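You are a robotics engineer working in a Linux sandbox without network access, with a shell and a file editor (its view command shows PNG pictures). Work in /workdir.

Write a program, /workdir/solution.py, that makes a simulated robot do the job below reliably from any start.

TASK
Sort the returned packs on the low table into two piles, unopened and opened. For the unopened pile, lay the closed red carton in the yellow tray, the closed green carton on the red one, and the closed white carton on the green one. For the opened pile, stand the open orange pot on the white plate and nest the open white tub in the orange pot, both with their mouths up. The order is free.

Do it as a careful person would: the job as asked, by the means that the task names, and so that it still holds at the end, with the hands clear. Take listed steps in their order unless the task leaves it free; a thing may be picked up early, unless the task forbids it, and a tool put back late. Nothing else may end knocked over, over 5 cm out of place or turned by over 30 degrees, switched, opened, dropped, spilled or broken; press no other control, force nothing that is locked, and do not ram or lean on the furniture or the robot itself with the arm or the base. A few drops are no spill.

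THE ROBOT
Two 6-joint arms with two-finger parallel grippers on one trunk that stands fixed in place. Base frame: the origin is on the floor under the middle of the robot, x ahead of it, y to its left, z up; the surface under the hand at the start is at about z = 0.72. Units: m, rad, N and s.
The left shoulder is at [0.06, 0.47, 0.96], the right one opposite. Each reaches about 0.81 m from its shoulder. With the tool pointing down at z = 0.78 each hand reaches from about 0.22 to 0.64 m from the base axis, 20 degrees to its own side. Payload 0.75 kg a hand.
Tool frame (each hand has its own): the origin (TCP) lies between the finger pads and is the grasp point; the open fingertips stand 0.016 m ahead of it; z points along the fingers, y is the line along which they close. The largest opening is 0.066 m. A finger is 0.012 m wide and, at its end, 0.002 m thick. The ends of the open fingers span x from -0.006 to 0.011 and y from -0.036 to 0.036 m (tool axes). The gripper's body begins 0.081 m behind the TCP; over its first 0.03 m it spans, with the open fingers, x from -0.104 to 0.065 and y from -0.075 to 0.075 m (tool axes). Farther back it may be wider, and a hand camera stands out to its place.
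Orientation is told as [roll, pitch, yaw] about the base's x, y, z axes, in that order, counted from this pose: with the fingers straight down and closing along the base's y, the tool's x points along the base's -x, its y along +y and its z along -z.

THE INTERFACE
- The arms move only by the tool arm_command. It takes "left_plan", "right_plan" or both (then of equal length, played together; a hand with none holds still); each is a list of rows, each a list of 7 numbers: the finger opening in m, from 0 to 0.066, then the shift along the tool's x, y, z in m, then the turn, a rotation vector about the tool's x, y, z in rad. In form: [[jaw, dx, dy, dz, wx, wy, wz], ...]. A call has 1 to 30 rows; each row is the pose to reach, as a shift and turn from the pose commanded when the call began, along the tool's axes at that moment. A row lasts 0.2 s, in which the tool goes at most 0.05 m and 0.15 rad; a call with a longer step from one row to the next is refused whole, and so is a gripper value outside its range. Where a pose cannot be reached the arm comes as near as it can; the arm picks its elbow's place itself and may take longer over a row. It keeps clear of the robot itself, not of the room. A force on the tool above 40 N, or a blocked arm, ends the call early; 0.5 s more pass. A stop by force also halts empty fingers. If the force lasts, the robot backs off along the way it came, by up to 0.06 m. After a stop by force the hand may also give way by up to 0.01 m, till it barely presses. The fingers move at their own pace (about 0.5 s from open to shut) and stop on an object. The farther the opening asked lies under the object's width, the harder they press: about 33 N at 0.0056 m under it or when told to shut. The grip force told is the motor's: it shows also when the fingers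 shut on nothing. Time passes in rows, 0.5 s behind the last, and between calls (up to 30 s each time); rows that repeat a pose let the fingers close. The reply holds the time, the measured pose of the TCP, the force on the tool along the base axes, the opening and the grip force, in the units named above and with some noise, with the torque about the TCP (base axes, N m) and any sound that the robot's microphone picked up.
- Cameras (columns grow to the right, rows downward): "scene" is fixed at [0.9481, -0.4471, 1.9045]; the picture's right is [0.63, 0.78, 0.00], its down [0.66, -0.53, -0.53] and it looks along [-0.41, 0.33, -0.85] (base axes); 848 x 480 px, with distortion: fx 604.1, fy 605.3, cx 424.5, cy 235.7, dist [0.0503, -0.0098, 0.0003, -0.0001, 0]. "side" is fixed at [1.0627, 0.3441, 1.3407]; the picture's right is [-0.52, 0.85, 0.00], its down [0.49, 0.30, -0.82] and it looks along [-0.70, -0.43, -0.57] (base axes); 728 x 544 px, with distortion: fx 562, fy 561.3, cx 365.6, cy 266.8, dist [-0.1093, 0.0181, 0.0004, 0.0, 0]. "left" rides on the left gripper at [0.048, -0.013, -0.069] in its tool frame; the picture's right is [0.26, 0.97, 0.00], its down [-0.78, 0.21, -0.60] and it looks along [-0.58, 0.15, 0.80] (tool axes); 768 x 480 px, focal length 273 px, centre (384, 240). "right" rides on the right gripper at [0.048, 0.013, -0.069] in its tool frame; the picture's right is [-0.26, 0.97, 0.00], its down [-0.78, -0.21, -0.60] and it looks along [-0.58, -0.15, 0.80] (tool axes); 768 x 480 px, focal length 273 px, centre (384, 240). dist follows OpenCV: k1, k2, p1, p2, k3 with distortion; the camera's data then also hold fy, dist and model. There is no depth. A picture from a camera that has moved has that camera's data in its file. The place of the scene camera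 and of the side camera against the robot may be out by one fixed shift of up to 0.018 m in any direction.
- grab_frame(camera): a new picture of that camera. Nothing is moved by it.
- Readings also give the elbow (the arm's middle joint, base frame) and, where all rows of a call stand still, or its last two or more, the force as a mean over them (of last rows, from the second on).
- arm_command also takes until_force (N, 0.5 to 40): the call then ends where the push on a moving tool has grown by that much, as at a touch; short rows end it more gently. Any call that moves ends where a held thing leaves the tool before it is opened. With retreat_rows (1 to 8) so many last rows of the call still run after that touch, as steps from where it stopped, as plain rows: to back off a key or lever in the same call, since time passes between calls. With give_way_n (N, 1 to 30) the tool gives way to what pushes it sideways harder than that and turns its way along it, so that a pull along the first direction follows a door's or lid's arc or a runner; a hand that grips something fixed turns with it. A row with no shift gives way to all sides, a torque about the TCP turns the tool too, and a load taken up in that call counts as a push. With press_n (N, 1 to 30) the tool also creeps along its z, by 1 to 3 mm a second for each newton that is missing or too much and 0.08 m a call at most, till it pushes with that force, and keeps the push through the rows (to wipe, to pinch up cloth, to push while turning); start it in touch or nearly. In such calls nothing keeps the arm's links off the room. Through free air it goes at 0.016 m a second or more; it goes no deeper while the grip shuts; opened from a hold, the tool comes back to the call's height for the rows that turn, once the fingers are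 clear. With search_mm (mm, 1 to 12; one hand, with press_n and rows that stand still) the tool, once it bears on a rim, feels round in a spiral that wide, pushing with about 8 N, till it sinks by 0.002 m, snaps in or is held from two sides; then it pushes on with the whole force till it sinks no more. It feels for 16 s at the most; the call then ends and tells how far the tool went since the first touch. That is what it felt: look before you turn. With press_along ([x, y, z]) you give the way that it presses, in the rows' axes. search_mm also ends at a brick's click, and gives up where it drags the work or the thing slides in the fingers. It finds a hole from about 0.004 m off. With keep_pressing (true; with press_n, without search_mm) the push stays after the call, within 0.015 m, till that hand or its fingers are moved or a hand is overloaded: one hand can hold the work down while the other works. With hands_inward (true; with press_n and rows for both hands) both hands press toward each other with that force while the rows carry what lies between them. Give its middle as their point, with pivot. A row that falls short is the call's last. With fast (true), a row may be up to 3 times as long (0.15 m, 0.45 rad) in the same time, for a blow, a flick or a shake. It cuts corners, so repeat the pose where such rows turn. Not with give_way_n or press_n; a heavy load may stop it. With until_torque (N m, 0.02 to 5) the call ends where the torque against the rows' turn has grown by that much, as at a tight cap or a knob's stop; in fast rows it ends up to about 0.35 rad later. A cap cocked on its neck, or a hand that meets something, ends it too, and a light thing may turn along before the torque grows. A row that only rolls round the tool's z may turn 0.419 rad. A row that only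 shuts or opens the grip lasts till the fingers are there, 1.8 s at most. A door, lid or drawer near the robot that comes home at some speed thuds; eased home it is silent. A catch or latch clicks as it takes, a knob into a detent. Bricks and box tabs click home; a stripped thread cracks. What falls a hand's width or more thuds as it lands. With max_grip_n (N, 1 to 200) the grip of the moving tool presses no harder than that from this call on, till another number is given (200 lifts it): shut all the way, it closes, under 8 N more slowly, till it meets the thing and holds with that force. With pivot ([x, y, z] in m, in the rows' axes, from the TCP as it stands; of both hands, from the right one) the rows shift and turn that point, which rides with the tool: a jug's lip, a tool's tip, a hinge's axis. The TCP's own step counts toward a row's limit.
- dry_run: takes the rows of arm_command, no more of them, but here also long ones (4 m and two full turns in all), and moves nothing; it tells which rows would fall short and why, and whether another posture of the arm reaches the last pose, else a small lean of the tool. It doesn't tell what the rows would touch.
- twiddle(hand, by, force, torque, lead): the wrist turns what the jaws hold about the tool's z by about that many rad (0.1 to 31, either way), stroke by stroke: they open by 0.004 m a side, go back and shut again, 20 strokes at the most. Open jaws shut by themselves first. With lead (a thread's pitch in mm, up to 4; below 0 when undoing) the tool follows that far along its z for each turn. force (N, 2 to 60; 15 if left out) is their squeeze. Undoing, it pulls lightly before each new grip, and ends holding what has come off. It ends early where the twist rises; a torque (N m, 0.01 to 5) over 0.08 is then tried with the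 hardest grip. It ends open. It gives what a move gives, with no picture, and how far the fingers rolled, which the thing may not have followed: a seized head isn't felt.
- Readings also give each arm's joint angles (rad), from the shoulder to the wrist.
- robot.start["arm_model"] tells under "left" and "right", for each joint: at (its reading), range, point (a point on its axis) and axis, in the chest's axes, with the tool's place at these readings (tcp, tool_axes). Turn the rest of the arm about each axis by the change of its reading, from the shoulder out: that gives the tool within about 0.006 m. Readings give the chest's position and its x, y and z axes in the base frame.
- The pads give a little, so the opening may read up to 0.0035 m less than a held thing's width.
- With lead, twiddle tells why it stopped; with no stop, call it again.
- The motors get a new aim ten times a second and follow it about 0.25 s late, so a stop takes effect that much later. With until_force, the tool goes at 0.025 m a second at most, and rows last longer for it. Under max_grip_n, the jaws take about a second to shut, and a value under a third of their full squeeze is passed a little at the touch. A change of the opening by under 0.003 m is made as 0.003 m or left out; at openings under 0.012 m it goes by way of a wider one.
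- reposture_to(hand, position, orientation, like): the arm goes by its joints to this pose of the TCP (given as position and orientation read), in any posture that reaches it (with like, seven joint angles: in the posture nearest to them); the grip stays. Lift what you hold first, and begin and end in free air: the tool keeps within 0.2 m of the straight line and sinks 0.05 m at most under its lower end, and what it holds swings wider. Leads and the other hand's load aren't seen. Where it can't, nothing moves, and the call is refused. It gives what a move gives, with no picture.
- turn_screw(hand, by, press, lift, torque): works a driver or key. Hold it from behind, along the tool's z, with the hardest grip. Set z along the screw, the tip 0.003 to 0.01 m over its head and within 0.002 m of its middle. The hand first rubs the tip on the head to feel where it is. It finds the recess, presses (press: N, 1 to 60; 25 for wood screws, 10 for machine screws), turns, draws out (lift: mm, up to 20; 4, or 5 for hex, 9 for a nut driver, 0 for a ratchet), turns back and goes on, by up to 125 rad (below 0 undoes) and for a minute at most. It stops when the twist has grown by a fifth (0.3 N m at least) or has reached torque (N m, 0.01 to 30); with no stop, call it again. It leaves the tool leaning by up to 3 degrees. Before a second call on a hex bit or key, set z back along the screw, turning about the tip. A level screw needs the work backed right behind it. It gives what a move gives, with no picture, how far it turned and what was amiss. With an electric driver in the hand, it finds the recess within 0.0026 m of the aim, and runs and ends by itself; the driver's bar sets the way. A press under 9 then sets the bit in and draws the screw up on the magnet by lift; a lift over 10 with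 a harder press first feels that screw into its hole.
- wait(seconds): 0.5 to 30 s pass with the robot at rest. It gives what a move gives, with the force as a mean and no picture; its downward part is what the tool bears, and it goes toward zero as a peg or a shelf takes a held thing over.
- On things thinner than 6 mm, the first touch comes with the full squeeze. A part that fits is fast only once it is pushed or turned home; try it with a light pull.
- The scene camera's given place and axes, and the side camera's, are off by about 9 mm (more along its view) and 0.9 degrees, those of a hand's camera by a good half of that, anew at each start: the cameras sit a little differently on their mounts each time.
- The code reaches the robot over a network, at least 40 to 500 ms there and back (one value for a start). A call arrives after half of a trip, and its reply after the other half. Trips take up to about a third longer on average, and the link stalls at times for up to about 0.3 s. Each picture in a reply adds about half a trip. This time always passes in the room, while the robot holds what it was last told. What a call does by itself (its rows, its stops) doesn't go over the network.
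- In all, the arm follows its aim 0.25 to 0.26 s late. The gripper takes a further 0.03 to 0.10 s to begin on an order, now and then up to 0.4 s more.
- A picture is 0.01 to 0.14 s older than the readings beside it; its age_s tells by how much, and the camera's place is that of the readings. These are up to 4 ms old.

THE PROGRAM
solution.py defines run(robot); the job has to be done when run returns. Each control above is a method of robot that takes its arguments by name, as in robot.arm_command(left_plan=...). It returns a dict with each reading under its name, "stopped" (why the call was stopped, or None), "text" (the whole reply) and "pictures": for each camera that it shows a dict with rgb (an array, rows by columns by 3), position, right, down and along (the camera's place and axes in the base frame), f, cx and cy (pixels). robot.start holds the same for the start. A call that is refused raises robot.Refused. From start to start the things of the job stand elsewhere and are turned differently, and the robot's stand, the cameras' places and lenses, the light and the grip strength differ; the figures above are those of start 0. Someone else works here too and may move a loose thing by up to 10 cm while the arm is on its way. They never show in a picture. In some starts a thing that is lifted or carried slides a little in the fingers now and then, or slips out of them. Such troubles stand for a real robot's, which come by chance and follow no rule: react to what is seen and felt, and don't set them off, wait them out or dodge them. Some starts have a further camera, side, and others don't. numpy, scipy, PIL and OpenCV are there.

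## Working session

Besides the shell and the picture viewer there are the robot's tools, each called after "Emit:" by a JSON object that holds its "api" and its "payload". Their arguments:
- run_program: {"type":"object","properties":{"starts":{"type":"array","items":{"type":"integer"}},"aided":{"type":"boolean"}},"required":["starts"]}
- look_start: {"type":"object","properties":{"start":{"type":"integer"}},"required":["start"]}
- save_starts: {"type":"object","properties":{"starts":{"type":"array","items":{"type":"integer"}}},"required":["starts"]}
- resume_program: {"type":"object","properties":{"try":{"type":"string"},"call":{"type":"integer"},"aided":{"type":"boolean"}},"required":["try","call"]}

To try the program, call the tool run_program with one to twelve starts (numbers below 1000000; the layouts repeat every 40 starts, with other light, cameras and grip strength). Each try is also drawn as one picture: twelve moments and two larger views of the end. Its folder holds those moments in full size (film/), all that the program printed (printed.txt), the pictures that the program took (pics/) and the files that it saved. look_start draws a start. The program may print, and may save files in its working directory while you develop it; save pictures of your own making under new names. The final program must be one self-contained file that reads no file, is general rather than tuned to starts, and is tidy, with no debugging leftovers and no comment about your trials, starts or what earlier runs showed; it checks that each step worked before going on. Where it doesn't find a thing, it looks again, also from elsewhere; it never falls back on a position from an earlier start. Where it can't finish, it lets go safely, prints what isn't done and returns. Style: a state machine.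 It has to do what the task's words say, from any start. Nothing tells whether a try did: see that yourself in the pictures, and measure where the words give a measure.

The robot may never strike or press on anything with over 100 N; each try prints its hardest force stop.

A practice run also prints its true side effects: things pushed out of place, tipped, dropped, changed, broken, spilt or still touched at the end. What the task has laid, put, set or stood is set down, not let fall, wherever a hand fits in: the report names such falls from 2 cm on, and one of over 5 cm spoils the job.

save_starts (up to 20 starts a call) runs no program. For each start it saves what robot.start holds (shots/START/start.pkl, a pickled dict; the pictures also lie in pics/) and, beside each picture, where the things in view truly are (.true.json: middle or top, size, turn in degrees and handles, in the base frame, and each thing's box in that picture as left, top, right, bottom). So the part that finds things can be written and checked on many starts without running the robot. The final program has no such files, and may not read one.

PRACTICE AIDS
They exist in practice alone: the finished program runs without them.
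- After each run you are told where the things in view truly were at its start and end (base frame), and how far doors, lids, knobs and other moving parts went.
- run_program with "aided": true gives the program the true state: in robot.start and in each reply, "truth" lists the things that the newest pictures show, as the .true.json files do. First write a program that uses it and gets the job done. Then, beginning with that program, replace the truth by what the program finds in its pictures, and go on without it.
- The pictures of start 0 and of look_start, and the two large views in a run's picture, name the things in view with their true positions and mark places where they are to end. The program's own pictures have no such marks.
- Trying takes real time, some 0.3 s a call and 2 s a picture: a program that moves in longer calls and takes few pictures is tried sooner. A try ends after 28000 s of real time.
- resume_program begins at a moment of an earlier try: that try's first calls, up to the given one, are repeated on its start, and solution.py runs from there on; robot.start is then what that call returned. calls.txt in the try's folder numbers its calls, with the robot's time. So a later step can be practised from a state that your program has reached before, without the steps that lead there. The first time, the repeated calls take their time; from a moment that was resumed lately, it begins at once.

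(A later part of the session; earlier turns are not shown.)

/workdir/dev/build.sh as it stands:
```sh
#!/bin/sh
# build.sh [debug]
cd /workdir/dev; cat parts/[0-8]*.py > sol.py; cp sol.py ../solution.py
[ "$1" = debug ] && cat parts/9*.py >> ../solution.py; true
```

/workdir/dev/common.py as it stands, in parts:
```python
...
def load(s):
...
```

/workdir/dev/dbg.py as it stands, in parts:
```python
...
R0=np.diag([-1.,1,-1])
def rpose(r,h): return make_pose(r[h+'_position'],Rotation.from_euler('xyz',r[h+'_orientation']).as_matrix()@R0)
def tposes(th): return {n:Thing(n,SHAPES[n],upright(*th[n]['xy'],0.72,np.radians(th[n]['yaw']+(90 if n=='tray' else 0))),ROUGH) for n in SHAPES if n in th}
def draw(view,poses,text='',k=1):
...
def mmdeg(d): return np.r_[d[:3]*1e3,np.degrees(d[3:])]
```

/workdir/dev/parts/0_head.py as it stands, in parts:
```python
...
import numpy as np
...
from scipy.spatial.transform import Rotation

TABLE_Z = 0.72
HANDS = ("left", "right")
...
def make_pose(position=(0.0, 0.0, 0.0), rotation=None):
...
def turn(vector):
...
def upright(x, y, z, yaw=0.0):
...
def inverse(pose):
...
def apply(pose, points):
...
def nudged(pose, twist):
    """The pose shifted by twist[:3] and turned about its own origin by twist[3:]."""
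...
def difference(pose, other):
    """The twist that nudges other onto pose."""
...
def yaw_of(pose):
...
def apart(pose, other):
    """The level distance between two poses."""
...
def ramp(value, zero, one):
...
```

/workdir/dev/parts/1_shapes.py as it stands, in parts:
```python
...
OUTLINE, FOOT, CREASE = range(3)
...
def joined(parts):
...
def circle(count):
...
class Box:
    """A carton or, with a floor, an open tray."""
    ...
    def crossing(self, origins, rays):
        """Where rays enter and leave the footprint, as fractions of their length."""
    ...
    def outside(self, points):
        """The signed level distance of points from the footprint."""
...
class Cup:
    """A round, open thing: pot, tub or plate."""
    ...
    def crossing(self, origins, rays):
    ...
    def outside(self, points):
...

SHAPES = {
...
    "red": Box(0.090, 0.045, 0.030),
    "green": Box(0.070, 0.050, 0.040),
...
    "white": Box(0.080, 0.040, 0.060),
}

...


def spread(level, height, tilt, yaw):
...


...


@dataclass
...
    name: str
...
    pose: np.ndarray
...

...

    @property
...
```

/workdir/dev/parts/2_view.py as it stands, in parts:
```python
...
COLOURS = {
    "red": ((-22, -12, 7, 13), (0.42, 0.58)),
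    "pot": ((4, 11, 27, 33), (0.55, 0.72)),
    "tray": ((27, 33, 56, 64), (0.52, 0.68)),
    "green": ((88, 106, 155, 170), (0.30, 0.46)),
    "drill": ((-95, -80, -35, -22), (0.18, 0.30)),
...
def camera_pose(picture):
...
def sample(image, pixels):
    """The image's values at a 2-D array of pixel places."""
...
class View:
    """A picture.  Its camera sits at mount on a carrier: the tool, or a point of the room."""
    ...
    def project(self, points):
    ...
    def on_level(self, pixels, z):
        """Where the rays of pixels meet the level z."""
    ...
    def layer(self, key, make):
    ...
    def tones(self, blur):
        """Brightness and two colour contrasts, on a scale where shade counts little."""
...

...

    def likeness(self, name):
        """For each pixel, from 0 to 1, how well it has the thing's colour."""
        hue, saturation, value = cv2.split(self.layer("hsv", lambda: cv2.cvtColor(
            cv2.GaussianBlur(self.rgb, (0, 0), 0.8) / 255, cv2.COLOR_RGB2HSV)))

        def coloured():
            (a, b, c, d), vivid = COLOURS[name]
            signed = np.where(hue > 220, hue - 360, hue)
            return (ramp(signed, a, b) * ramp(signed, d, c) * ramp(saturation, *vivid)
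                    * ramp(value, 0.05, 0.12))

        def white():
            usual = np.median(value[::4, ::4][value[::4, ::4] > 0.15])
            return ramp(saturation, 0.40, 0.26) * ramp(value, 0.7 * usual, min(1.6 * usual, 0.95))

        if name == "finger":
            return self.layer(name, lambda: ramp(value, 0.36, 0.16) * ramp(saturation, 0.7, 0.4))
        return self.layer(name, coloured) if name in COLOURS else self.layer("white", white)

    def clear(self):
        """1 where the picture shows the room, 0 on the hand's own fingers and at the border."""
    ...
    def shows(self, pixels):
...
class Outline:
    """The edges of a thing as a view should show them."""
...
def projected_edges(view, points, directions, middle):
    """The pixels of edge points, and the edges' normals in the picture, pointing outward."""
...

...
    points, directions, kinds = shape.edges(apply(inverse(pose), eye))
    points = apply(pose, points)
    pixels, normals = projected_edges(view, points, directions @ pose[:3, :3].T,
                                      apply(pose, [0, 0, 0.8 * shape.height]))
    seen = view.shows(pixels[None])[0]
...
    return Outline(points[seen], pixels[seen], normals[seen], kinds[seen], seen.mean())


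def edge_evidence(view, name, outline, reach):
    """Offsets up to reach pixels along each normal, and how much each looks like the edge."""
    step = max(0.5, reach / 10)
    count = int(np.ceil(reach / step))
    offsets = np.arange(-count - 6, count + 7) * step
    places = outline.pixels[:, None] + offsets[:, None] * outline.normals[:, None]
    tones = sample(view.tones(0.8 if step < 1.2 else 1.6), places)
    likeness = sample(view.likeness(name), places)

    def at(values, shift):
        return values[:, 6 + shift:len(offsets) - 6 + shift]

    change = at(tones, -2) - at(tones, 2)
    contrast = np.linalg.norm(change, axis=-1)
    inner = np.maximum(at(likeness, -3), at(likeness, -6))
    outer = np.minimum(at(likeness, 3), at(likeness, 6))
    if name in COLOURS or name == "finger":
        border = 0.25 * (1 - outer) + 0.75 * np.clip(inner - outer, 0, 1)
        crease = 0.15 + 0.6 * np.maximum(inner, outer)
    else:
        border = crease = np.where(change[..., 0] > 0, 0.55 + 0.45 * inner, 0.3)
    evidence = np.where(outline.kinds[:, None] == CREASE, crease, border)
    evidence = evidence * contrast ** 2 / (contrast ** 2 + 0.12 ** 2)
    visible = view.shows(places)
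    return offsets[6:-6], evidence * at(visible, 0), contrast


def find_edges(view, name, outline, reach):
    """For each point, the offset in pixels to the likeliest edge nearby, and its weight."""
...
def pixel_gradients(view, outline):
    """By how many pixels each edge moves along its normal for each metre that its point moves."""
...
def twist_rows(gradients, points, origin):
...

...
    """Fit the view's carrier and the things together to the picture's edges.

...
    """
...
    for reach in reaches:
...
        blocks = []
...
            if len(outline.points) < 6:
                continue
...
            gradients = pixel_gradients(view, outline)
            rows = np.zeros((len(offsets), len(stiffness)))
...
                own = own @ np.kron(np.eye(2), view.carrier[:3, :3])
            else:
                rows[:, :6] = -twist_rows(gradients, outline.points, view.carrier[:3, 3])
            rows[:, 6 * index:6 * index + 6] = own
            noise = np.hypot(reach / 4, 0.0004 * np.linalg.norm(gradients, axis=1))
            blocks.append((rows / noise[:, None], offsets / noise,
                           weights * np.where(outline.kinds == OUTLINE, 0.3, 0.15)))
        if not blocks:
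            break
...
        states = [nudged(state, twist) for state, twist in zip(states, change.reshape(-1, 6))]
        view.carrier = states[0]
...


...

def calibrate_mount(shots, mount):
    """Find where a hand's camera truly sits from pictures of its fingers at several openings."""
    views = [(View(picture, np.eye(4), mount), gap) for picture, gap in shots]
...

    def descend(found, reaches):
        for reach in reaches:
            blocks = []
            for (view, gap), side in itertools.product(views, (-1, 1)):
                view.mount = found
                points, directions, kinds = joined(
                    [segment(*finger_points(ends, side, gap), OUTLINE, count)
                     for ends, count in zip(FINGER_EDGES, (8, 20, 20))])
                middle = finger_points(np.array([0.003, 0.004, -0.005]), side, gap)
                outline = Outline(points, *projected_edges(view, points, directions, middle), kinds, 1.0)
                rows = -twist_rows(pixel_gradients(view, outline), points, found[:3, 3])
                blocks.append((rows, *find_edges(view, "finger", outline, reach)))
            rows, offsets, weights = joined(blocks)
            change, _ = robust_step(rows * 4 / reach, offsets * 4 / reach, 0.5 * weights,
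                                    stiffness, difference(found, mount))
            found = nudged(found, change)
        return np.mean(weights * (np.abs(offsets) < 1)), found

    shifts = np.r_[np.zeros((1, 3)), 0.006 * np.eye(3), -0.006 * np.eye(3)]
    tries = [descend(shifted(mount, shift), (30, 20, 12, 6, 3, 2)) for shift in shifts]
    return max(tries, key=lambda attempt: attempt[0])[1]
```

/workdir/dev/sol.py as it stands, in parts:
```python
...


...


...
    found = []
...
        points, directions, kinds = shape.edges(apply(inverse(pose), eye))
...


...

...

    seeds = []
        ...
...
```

View /tmp/a.jpg

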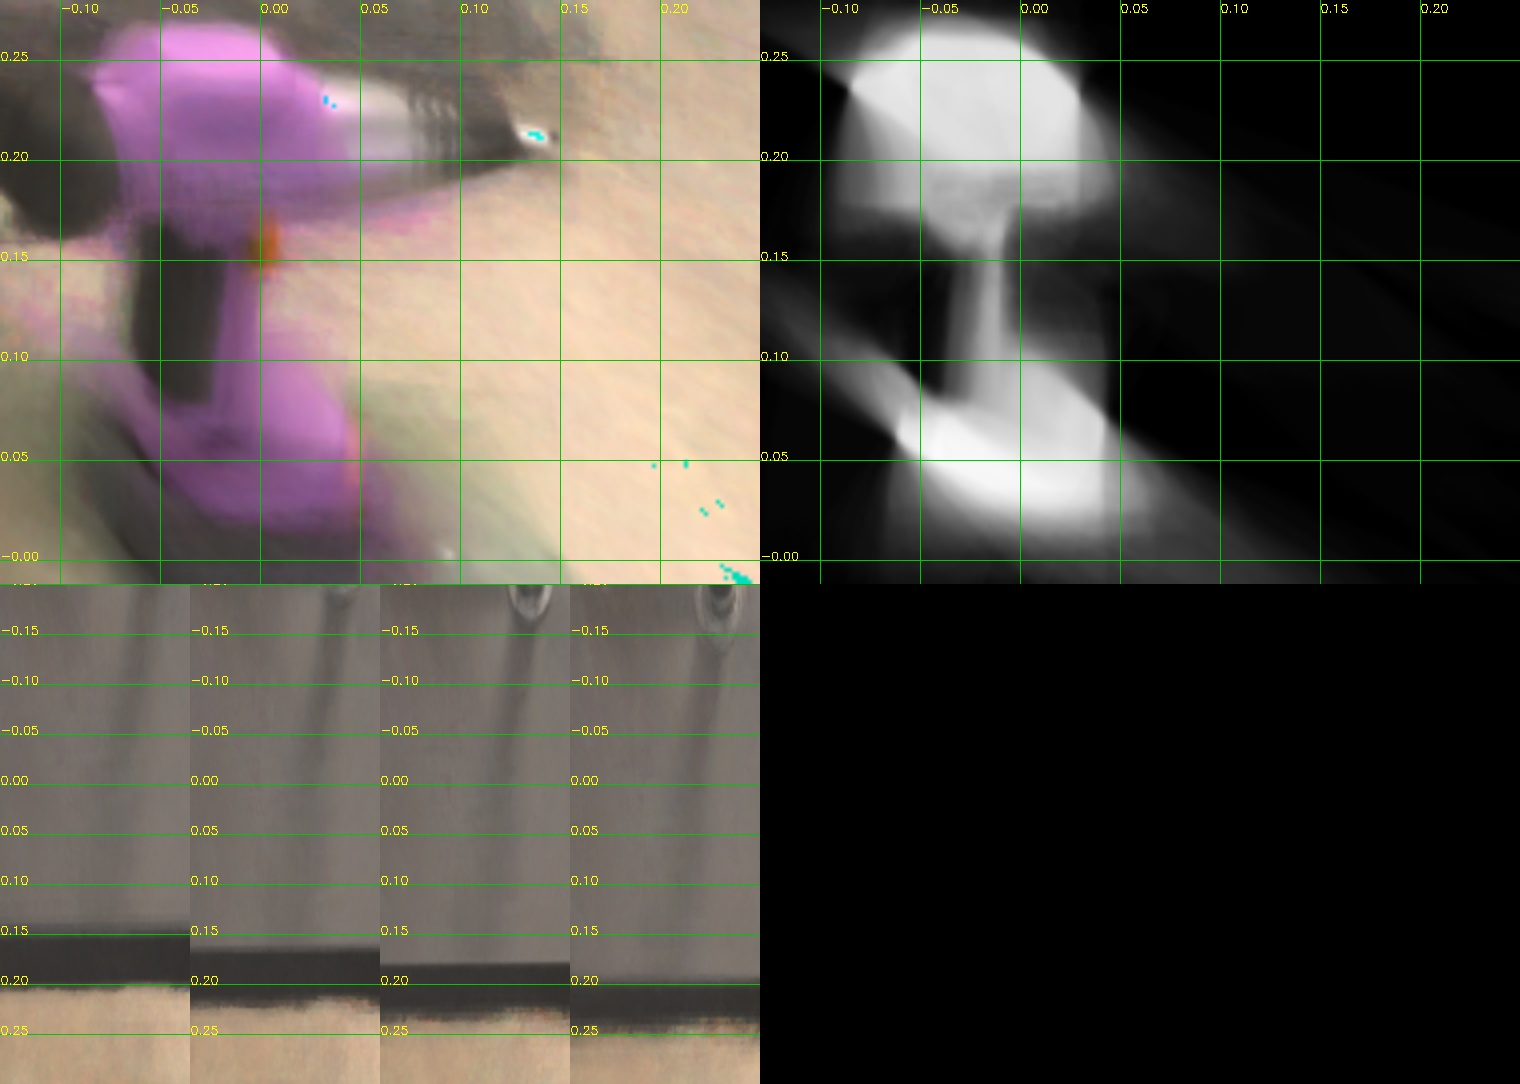

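```bash
cd /workdir/dev
python3 - <<'E'
s=open('parts/1_shapes.py').read()
s=s[:s.index('SHAPES = {')]+'''SHAPES = {
    "tray": Box(0.199, 0.139, 0.045, floor=0.003, taper=0.003),
    "pot": Cup(0.0495, 0.0450, 0.060, floor=0.004),
    "red": Box(0.090, 0.045, 0.030),
    "green": Box(0.070, 0.050, 0.040),
    "plate": Cup(0.0996, 0.060, 0.020, floor=0.006),
    "tub": Cup(0.0436, 0.0403, 0.070, floor=0.030),
    "white": Box(0.080, 0.040, 0.060),
}

# The cordless drill that stands on the table, as boxes (x from, x to, half width, z from, z to):
# its bulk, and those of its parts that are purple.
DRILL_BULK = [(-0.070, 0.050, 0.039, 0.0, 0.080), (-0.065, 0.012, 0.022, 0.080, 0.180),
              (-0.127, 0.070, 0.034, 0.173, 0.245), (-0.075, 0.015, 0.025, 0.245, 0.258),
              (0.070, 0.155, 0.020, 0.190, 0.230)]
DRILL_PURPLE = [(-0.060, 0.042, 0.034, 0.052, 0.074), (-0.032, -0.008, 0.017, 0.074, 0.175),
                (-0.082, 0.030, 0.029, 0.183, 0.238), (-0.065, 0.010, 0.018, 0.238, 0.255)]


def spread(level, height, tilt, yaw):
    """A covariance of the six twist components."""
    return np.diag(np.array([level, level, height, tilt, tilt, yaw]) ** 2)


FIXED = spread(1e-5, 1e-5, 1e-5, 1e-5)
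ROUGH = spread(0.012, 1e-4, 1e-4, 0.08)


@dataclass
class Thing:
    name: str
    shape: object
    pose: np.ndarray
    doubt: np.ndarray

    def at(self, pose, doubt=None):
        return Thing(self.name, self.shape, pose, self.doubt if doubt is None else doubt)

    @property
    def seat(self):
        """The height at which another thing rests in or on this one."""
        return self.pose[2, 3] + self.shape.seat

    def hides(self, points, eye):
        """Which of the points the thing hides from the eye."""
        shape, local = self.shape, inverse(self.pose)
        origins = apply(local, points)
        rays = apply(local, eye) - origins
        enter, leave = shape.crossing(origins, rays)
        z_enter = origins[:, 2] + np.maximum(enter, 0) * rays[:, 2]
        z_leave = origins[:, 2] + np.minimum(leave, 1) * rays[:, 2]
        hidden = ((leave > np.maximum(enter, 0)) & (enter < 1) & (np.maximum(z_enter, z_leave) > 0)
                  & (np.minimum(z_enter, z_leave) < shape.height - 0.001))
        if shape.is_open:
            within = (enter < 0) & (origins[:, 2] > 0)
            hidden &= ~within | (z_leave < shape.height)
        return hidden


'''
open('parts/1_shapes.py','w').write(s)
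s=open('parts/2_view.py').read()
def cut(s,a,b,new): return s[:s.index(a)]+new+s[s.index(b):]
s=cut(s,'def outline_of','def edge_evidence','''def outline_of(view, thing, others):
    shape, pose, eye = thing.shape, thing.pose, view.pose[:3, 3]
    points, directions, kinds = shape.edges(apply(inverse(pose), eye))
    points = apply(pose, points)
    pixels, normals = projected_edges(view, points, directions @ pose[:3, :3].T,
                                      apply(pose, [0, 0, 0.8 * shape.height]))
    seen = view.shows(pixels[None])[0]
    for other in others:
        if other.name != thing.name:
            seen &= ~other.hides(points, eye)
    return Outline(points[seen], pixels[seen], normals[seen], kinds[seen], seen.mean())


''')
s=cut(s,'@dataclass\nclass Belief','def calibrate_mount','''def fit(view, carrier, doubt, things, others, reaches, held=None):
    """Fit the view's carrier and the things together to the picture's edges.

    carrier and doubt are what is known of the carrier beforehand.  The pose of the thing named
    held is in the carrier's axes.  The others only hide things.  Leaves the view at the fitted
    pose, and returns the carrier's new doubt and the fitted things.
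    """
    priors = [carrier] + [thing.pose for thing in things]
    states = [view.carrier] + priors[1:]
    normal = stiffness = np.linalg.inv(block_diag(doubt, *[thing.doubt for thing in things]))
    for reach in reaches:
        placed = [thing.at(view.carrier @ state if thing.name == held else state)
                  for thing, state in zip(things, states[1:])]
        blocks = []
        for index, thing in enumerate(placed, 1):
            outline = outline_of(view, thing, placed + list(others))
            if len(outline.points) < 6:
                continue
            offsets, weights = find_edges(view, thing.name, outline, reach)
            gradients = pixel_gradients(view, outline)
            rows = np.zeros((len(offsets), len(stiffness)))
            own = twist_rows(gradients, outline.points, thing.pose[:3, 3])
            if thing.name == held:
                own = own @ np.kron(np.eye(2), view.carrier[:3, :3])
            else:
                rows[:, :6] = -twist_rows(gradients, outline.points, view.carrier[:3, 3])
            rows[:, 6 * index:6 * index + 6] = own
            noise = np.hypot(reach / 4, 0.0004 * np.linalg.norm(gradients, axis=1))
            blocks.append((rows / noise[:, None], offsets / noise,
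                           weights * np.where(outline.kinds == OUTLINE, 0.3, 0.15)))
        if not blocks:
            break
        drift = np.concatenate([difference(*pair) for pair in zip(states, priors)])
        change, normal = robust_step(*joined(blocks), stiffness, drift)
        states = [nudged(state, twist) for state, twist in zip(states, change.reshape(-1, 6))]
        view.carrier = states[0]
    covariance = np.linalg.inv(normal)
    doubts = [covariance[i:i + 6, i:i + 6] for i in range(0, len(normal), 6)]
    return doubts[0], [thing.at(*found) for thing, *found in zip(things, states[1:], doubts[1:])]


def robust_step(rows, offsets, weights, stiffness, drift):
    """A least-squares step with a prior, in which stray edges lose their say."""
    change = np.zeros(len(stiffness))
    for scale in (4.0, 2.5, 1.5, 1.2):
        trust = weights / (1 + ((offsets - rows @ change) / scale) ** 2) ** 1.5
        normal = rows.T @ (rows * trust[:, None]) + stiffness
        change = np.linalg.solve(normal, rows.T @ (trust * offsets) - stiffness @ drift)
    return change, normal


def support(view, thing, others):
    """How well the picture bears out a thing's edges (0 to 1), and the share of them in view."""
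    outline = outline_of(view, thing, others)
    if len(outline.points) < 6:
        return 0.0, 0.0
    offsets, weights = find_edges(view, thing.name, outline, 3)
    slack = np.hypot(1.2, 0.0007 * np.linalg.norm(pixel_gradients(view, outline), axis=1))
    agreement = ramp(weights, 0.03, 0.3) * np.exp(-0.5 * (offsets / slack) ** 2)
    return np.average(agreement, weights=np.where(outline.kinds == OUTLINE, 1.0, 0.4)), outline.share


''')
s=s.replace("stiffness = 1 / np.array([0.004] * 3 + [0.007] * 3) ** 2","stiffness = np.linalg.inv(spread(0.004, 0.004, 0.007, 0.007))")
s=s.replace('''    def likeness(self''','''    def grain(self, blur):
        """The edges' directions (as doubled angles) and strength, smeared over blur pixels."""
        def sharp():
            dx, dy = (cv2.Sobel(self.tones(0.8), cv2.CV_32F, *order) / 8 for order in ((1, 0), (0, 1)))
            xx, yy, xy = (dx * dx).sum(2), (dy * dy).sum(2), (dx * dy).sum(2)
            return np.dstack([xx - yy, 2 * xy]) / (xx + yy + 0.06 ** 2)[..., None]
        return self.layer(("grain", blur), lambda: cv2.GaussianBlur(
            self.layer("grain", sharp), (0, 0), blur) * np.hypot(1, blur / 1.5))

    def likeness(self''')
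open('parts/2_view.py','w').write(s)
s=open('parts/0_head.py').read()
s=s.replace("from scipy.spatial","from scipy.linalg import block_diag\nfrom scipy.spatial")
open('parts/0_head.py','w').write(s)
s=open('dbg.py').read()
s=s.replace("return {n:upright(*th[n]['xy'],0.72,np.radians(th[n]['yaw']+(90 if n=='tray' else 0))) for","return {n:Thing(n,SHAPES[n],upright(*th[n]['xy'],0.72,np.radians(th[n]['yaw']+(90 if n=='tray' else 0))),ROUGH) for")
open('dbg.py','w').write(s)
E
cat > parts/3_search.py <<'E'
# ---------------------------------------------------------------------------------------------
# Finding things
# ---------------------------------------------------------------------------------------------

WORKSPACE = np.array([[0.18, -0.62], [0.84, 0.62]])
SURE = 0.56


def grid(low, high, step):
    axes = [np.arange(a, b + 1e-9, step) for a, b in zip(low, high)]
    return np.stack(np.meshgrid(*axes, indexing="ij"), -1).reshape(-1, len(axes))


def core(shape):
    """Points well within a thing's outline, most of them on its top."""
    top = np.r_[shape.top, (shape.top + np.roll(shape.top, 1, 0)) / 2][::1 + shape.is_round]
    return np.r_[top * [0.85, 0.85, 1], top * [0.55, 0.55, 1], top * [0.8, 0.8, 0.5]]


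def colour_share(view, thing, others):
    """How much of what shows of the thing has its colour."""
    points = apply(thing.pose, core(thing.shape))
    pixels = view.project(points)[None]
    seen = view.shows(pixels)[0]
    for other in others:
        if other.name != thing.name:
            seen &= ~other.hides(points, view.pose[:3, 3])
    return sample(view.likeness(thing.name), pixels)[0][seen].mean() if seen.any() else 0.0


def sweep(view, name, shape, others, places):
    """Rough scores of the thing's outline at each of some neighbouring places and at each yaw."""
    middle, eye = places.mean(0), view.pose[:3, 3]
    shifts = (places - middle)[:, None]
    scale = view.focal[0] / np.linalg.norm(middle + [0, 0, shape.height] - eye)
    grain = view.grain(1.5 * 2 ** np.clip(np.round(np.log2(0.002 * scale)), 0, 2))
    turns = 1 if shape.is_round else int(np.pi * shape.radius / 0.009)
    found = []
    for yaw in np.arange(turns) * np.pi / turns:
        pose = upright(*middle, yaw)
        points, directions, kinds = shape.edges(apply(inverse(pose), eye))
        points, directions = apply(pose, points[::2]), directions[::2] @ pose[:3, :3].T
        _, normals = projected_edges(view, points, directions, middle + [0, 0, 0.8 * shape.height])
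        pixels = view.project(points + shifts)
        seen = view.shows(pixels)
        for other in others:
            seen &= ~other.hides((points + shifts).reshape(-1, 3), eye).reshape(seen.shape)
        doubled = np.c_[normals[:, 0] ** 2 - normals[:, 1] ** 2, 2 * normals[:, 0] * normals[:, 1]]
        edges = np.minimum((sample(grain, pixels) * doubled).sum(-1), 0.7)
        border = kinds[::2] != CREASE
        step = max(3.0, 0.006 * scale) * normals[border]
        inner, outer = (sample(view.likeness(name), pixels[:, border] + way * step) for way in (-1, 1))
        scores = (np.where(seen, edges, 0.15).mean(1)
                  + np.where(seen[:, border], inner - outer, 0.1).mean(1) * (0.8 if name in COLOURS else 0.3))
        found.append((scores.max(), upright(*places[scores.argmax()], yaw)))
    return found


def search(view, name, shape, others, z, area=WORKSPACE):
    """Look for a thing whose foot is at height z.  Returns its support and the thing, or None."""
    places = grid(*area, 0.006)
    places = np.c_[places, np.full(len(places), z)]
    slim = -shape.outside(np.zeros(3))
    for other in others:
        if abs(other.pose[2, 3] - z) < 0.002:
            places = places[other.shape.outside(apply(inverse(other.pose), places)) > slim - 0.02]
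    if len(places):
        pixels = view.project(places[:, None] + circle(10) * 0.8 * slim + [0, 0, shape.height])
        tint = (sample(view.likeness(name), pixels) * view.shows(pixels)).mean(1)
        places = places[tint > max(0.12, (0.25 if name == "tub" else 0.5) * tint.max())]
    tiles = np.floor((places[:, :2] - area[0]) / 0.09) @ [1, 100]
    eye, rough = view.pose[:3, 3], []
    for tile in np.unique(tiles):
        here = places[tiles == tile]
        probes = (here[::7, None] + circle(6) * shape.radius).reshape(-1, 3)
        rough += sweep(view, name, shape, [o for o in others if o.hides(probes, eye).any()], here)
    best = (0.0, 0.0, None)
    for score, pose in sorted(rough, key=lambda entry: -entry[0])[:5]:
        _, (thing,) = fit(view, view.carrier, FIXED, [Thing(name, shape, pose, spread(0.01, 0.004, 0.01, 0.1))],
                          others, (10, 6, 4, 3, 2))
        borne, share = support(view, thing, others)
        borne *= ramp(share, 0.15, 0.4) * ramp(colour_share(view, thing, others), 0.02, 0.12)
        if borne + score > best[0]:
            best = (borne + score, borne, thing)
    if best[1] < SURE:
        return None
    pose = best[2].pose
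    top = view.on_level(view.project(apply(pose, [[0, 0, shape.height]])), z + shape.height)[0]
    return best[1], Thing(name, shape, upright(*top[:2], z, yaw_of(pose)), ROUGH)


def box_corners(box):
    x_from, x_to, half, z_from, z_to = box
    return np.array(list(itertools.product((x_from, x_to), (-half, half), (z_from, z_to))))


def find_drill(views):
    """The pose at which the drill's purple parts best cover the purple in the views, or None."""
    corners = np.array([box_corners(box) for box in DRILL_PURPLE])
    middles = corners.mean(1, keepdims=True)
    probes = (middles + 0.6 * (corners - middles)).reshape(-1, 3)
    places = grid(WORKSPACE[0] - 0.05, WORKSPACE[1] + 0.05, 0.015)
    shifts = np.c_[places, np.full(len(places), TABLE_Z)][:, None]

    def cover(place):
        total = 0.0
        for view in views:
            mask = np.zeros(view.rgb.shape[:2], np.uint8)
            for pixels in view.project(apply(upright(*place[:2], TABLE_Z, place[2]), corners)):
                cv2.fillConvexPoly(mask, cv2.convexHull(pixels.round().astype(np.int32)), 1)
            purple = view.likeness("drill")
            both = cv2.mean(purple, mask)[0] * cv2.countNonZero(mask)
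            shown = cv2.mean(view.clear(), mask)[0] * cv2.countNonZero(mask)
            total += both / (cv2.sumElems(purple)[0] + 0.5 * (shown - both) + 200)
        return total

    seeds = []
    for yaw in np.arange(12) * np.pi / 6:
        scores = 0.0
        for view in views:
            pixels = view.project(apply(upright(0, 0, 0, yaw), probes) + shifts)
            scores = scores + (sample(view.likeness("drill"), pixels) * view.shows(pixels)).mean(1)
        seeds.append(np.r_[places[scores.argmax()], yaw])
    results = [minimize(lambda place: -cover(place), seed, method="Nelder-Mead", options={
        "initial_simplex": seed + np.r_[np.zeros((1, 3)), np.diag([0.015, 0.015, 0.25])], "maxfev": 70})
        for seed in sorted(seeds, key=cover)[-5:]]
    best = min(results, key=lambda result: result.fun)
    return upright(*best.x[:2], TABLE_Z, best.x[2]) if best.fun < -0.3 else None


E
cat > t4.py <<'E'
from dbg import *
import time
cv2.setNumThreads(1)
T={}
for s in eval(sys.argv[1]):
    st,th=load(s); P=tposes(th)
    for cam in('scene','side'):
        if cam not in st['pictures']: continue
        p=st['pictures'][cam]; v=View(p,camera_pose(p),np.eye(4)); found=[]; msg=''
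        for n in SHAPES:
            t=time.time(); r=search(v,n,SHAPES[n],found,.72); t=time.time()-t
            if r is None: msg+=f' {n}:NONE(share {outline_of(v,P[n],P.values()).share:.2f})'; continue
            found.append(r[1]); e=apart(r[1].pose,P[n].pose)*1e3; a=0 if SHAPES[n].is_round else abs((np.degrees(yaw_of(r[1].pose)-yaw_of(P[n].pose))+90)%180-90)
            T.setdefault(n,[]).append((t*10,r[0]*100,e,a))
            if e>45 or a>10: msg+=f' {n}:BAD({r[0]:.2f},{e:.0f}mm,{a:.0f}deg)'
        t=time.time(); d=find_drill([v]); t=time.time()-t
        if d is None: msg+=' drill:NONE'
        else:
            e=np.linalg.norm(d[:2,3]-th['gun']['xy'])*1e3; a=abs((np.degrees(yaw_of(d))-th['gun']['yaw']+180)%360-180); T.setdefault('drill',[]).append((t*10,0,e,a))
            if e>35 or a>12: msg+=f' drill:BAD({e:.0f},{a:.0f})'
        if msg: print(s,cam,msg)
for n,v in T.items(): print(n,*np.percentile(v,[0,10,50,90,100],axis=0).T)
E
./build.sh; export OMP_NUM_THREADS=1 OPENBLAS_NUM_THREADS=1; (python3 t4.py "range(20)" > /tmp/o1 2>&1 & python3 t4.py "range(20,40)" > /tmp/o2 2>&1; wait); cat /tmp/o1 /tmp/o2
```

```text
Traceback (most recent call last):
  File "/workdir/dev/t4.py", line 16, in <module>
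    t=time.time(); d=find_drill([v]); t=time.time()-t
                     ~~~~~~~~~~^^^^^
  File "/workdir/dev/sol.py", line 684, in find_drill
    results = [minimize(lambda place: -cover(place), seed, method="Nelder-Mead", options={
               ^^^^^^^^
NameError: name 'minimize' is not defined
Traceback (most recent call last):
  File "/workdir/dev/t4.py", line 16, in <module>
    t=time.time(); d=find_drill([v]); t=time.time()-t
                     ~~~~~~~~~~^^^^^
  File "/workdir/dev/sol.py", line 684, in find_drill
    results = [minimize(lambda place: -cover(place), seed, method="Nelder-Mead", options={
               ^^^^^^^^
NameError: name 'minimize' is not defined
```

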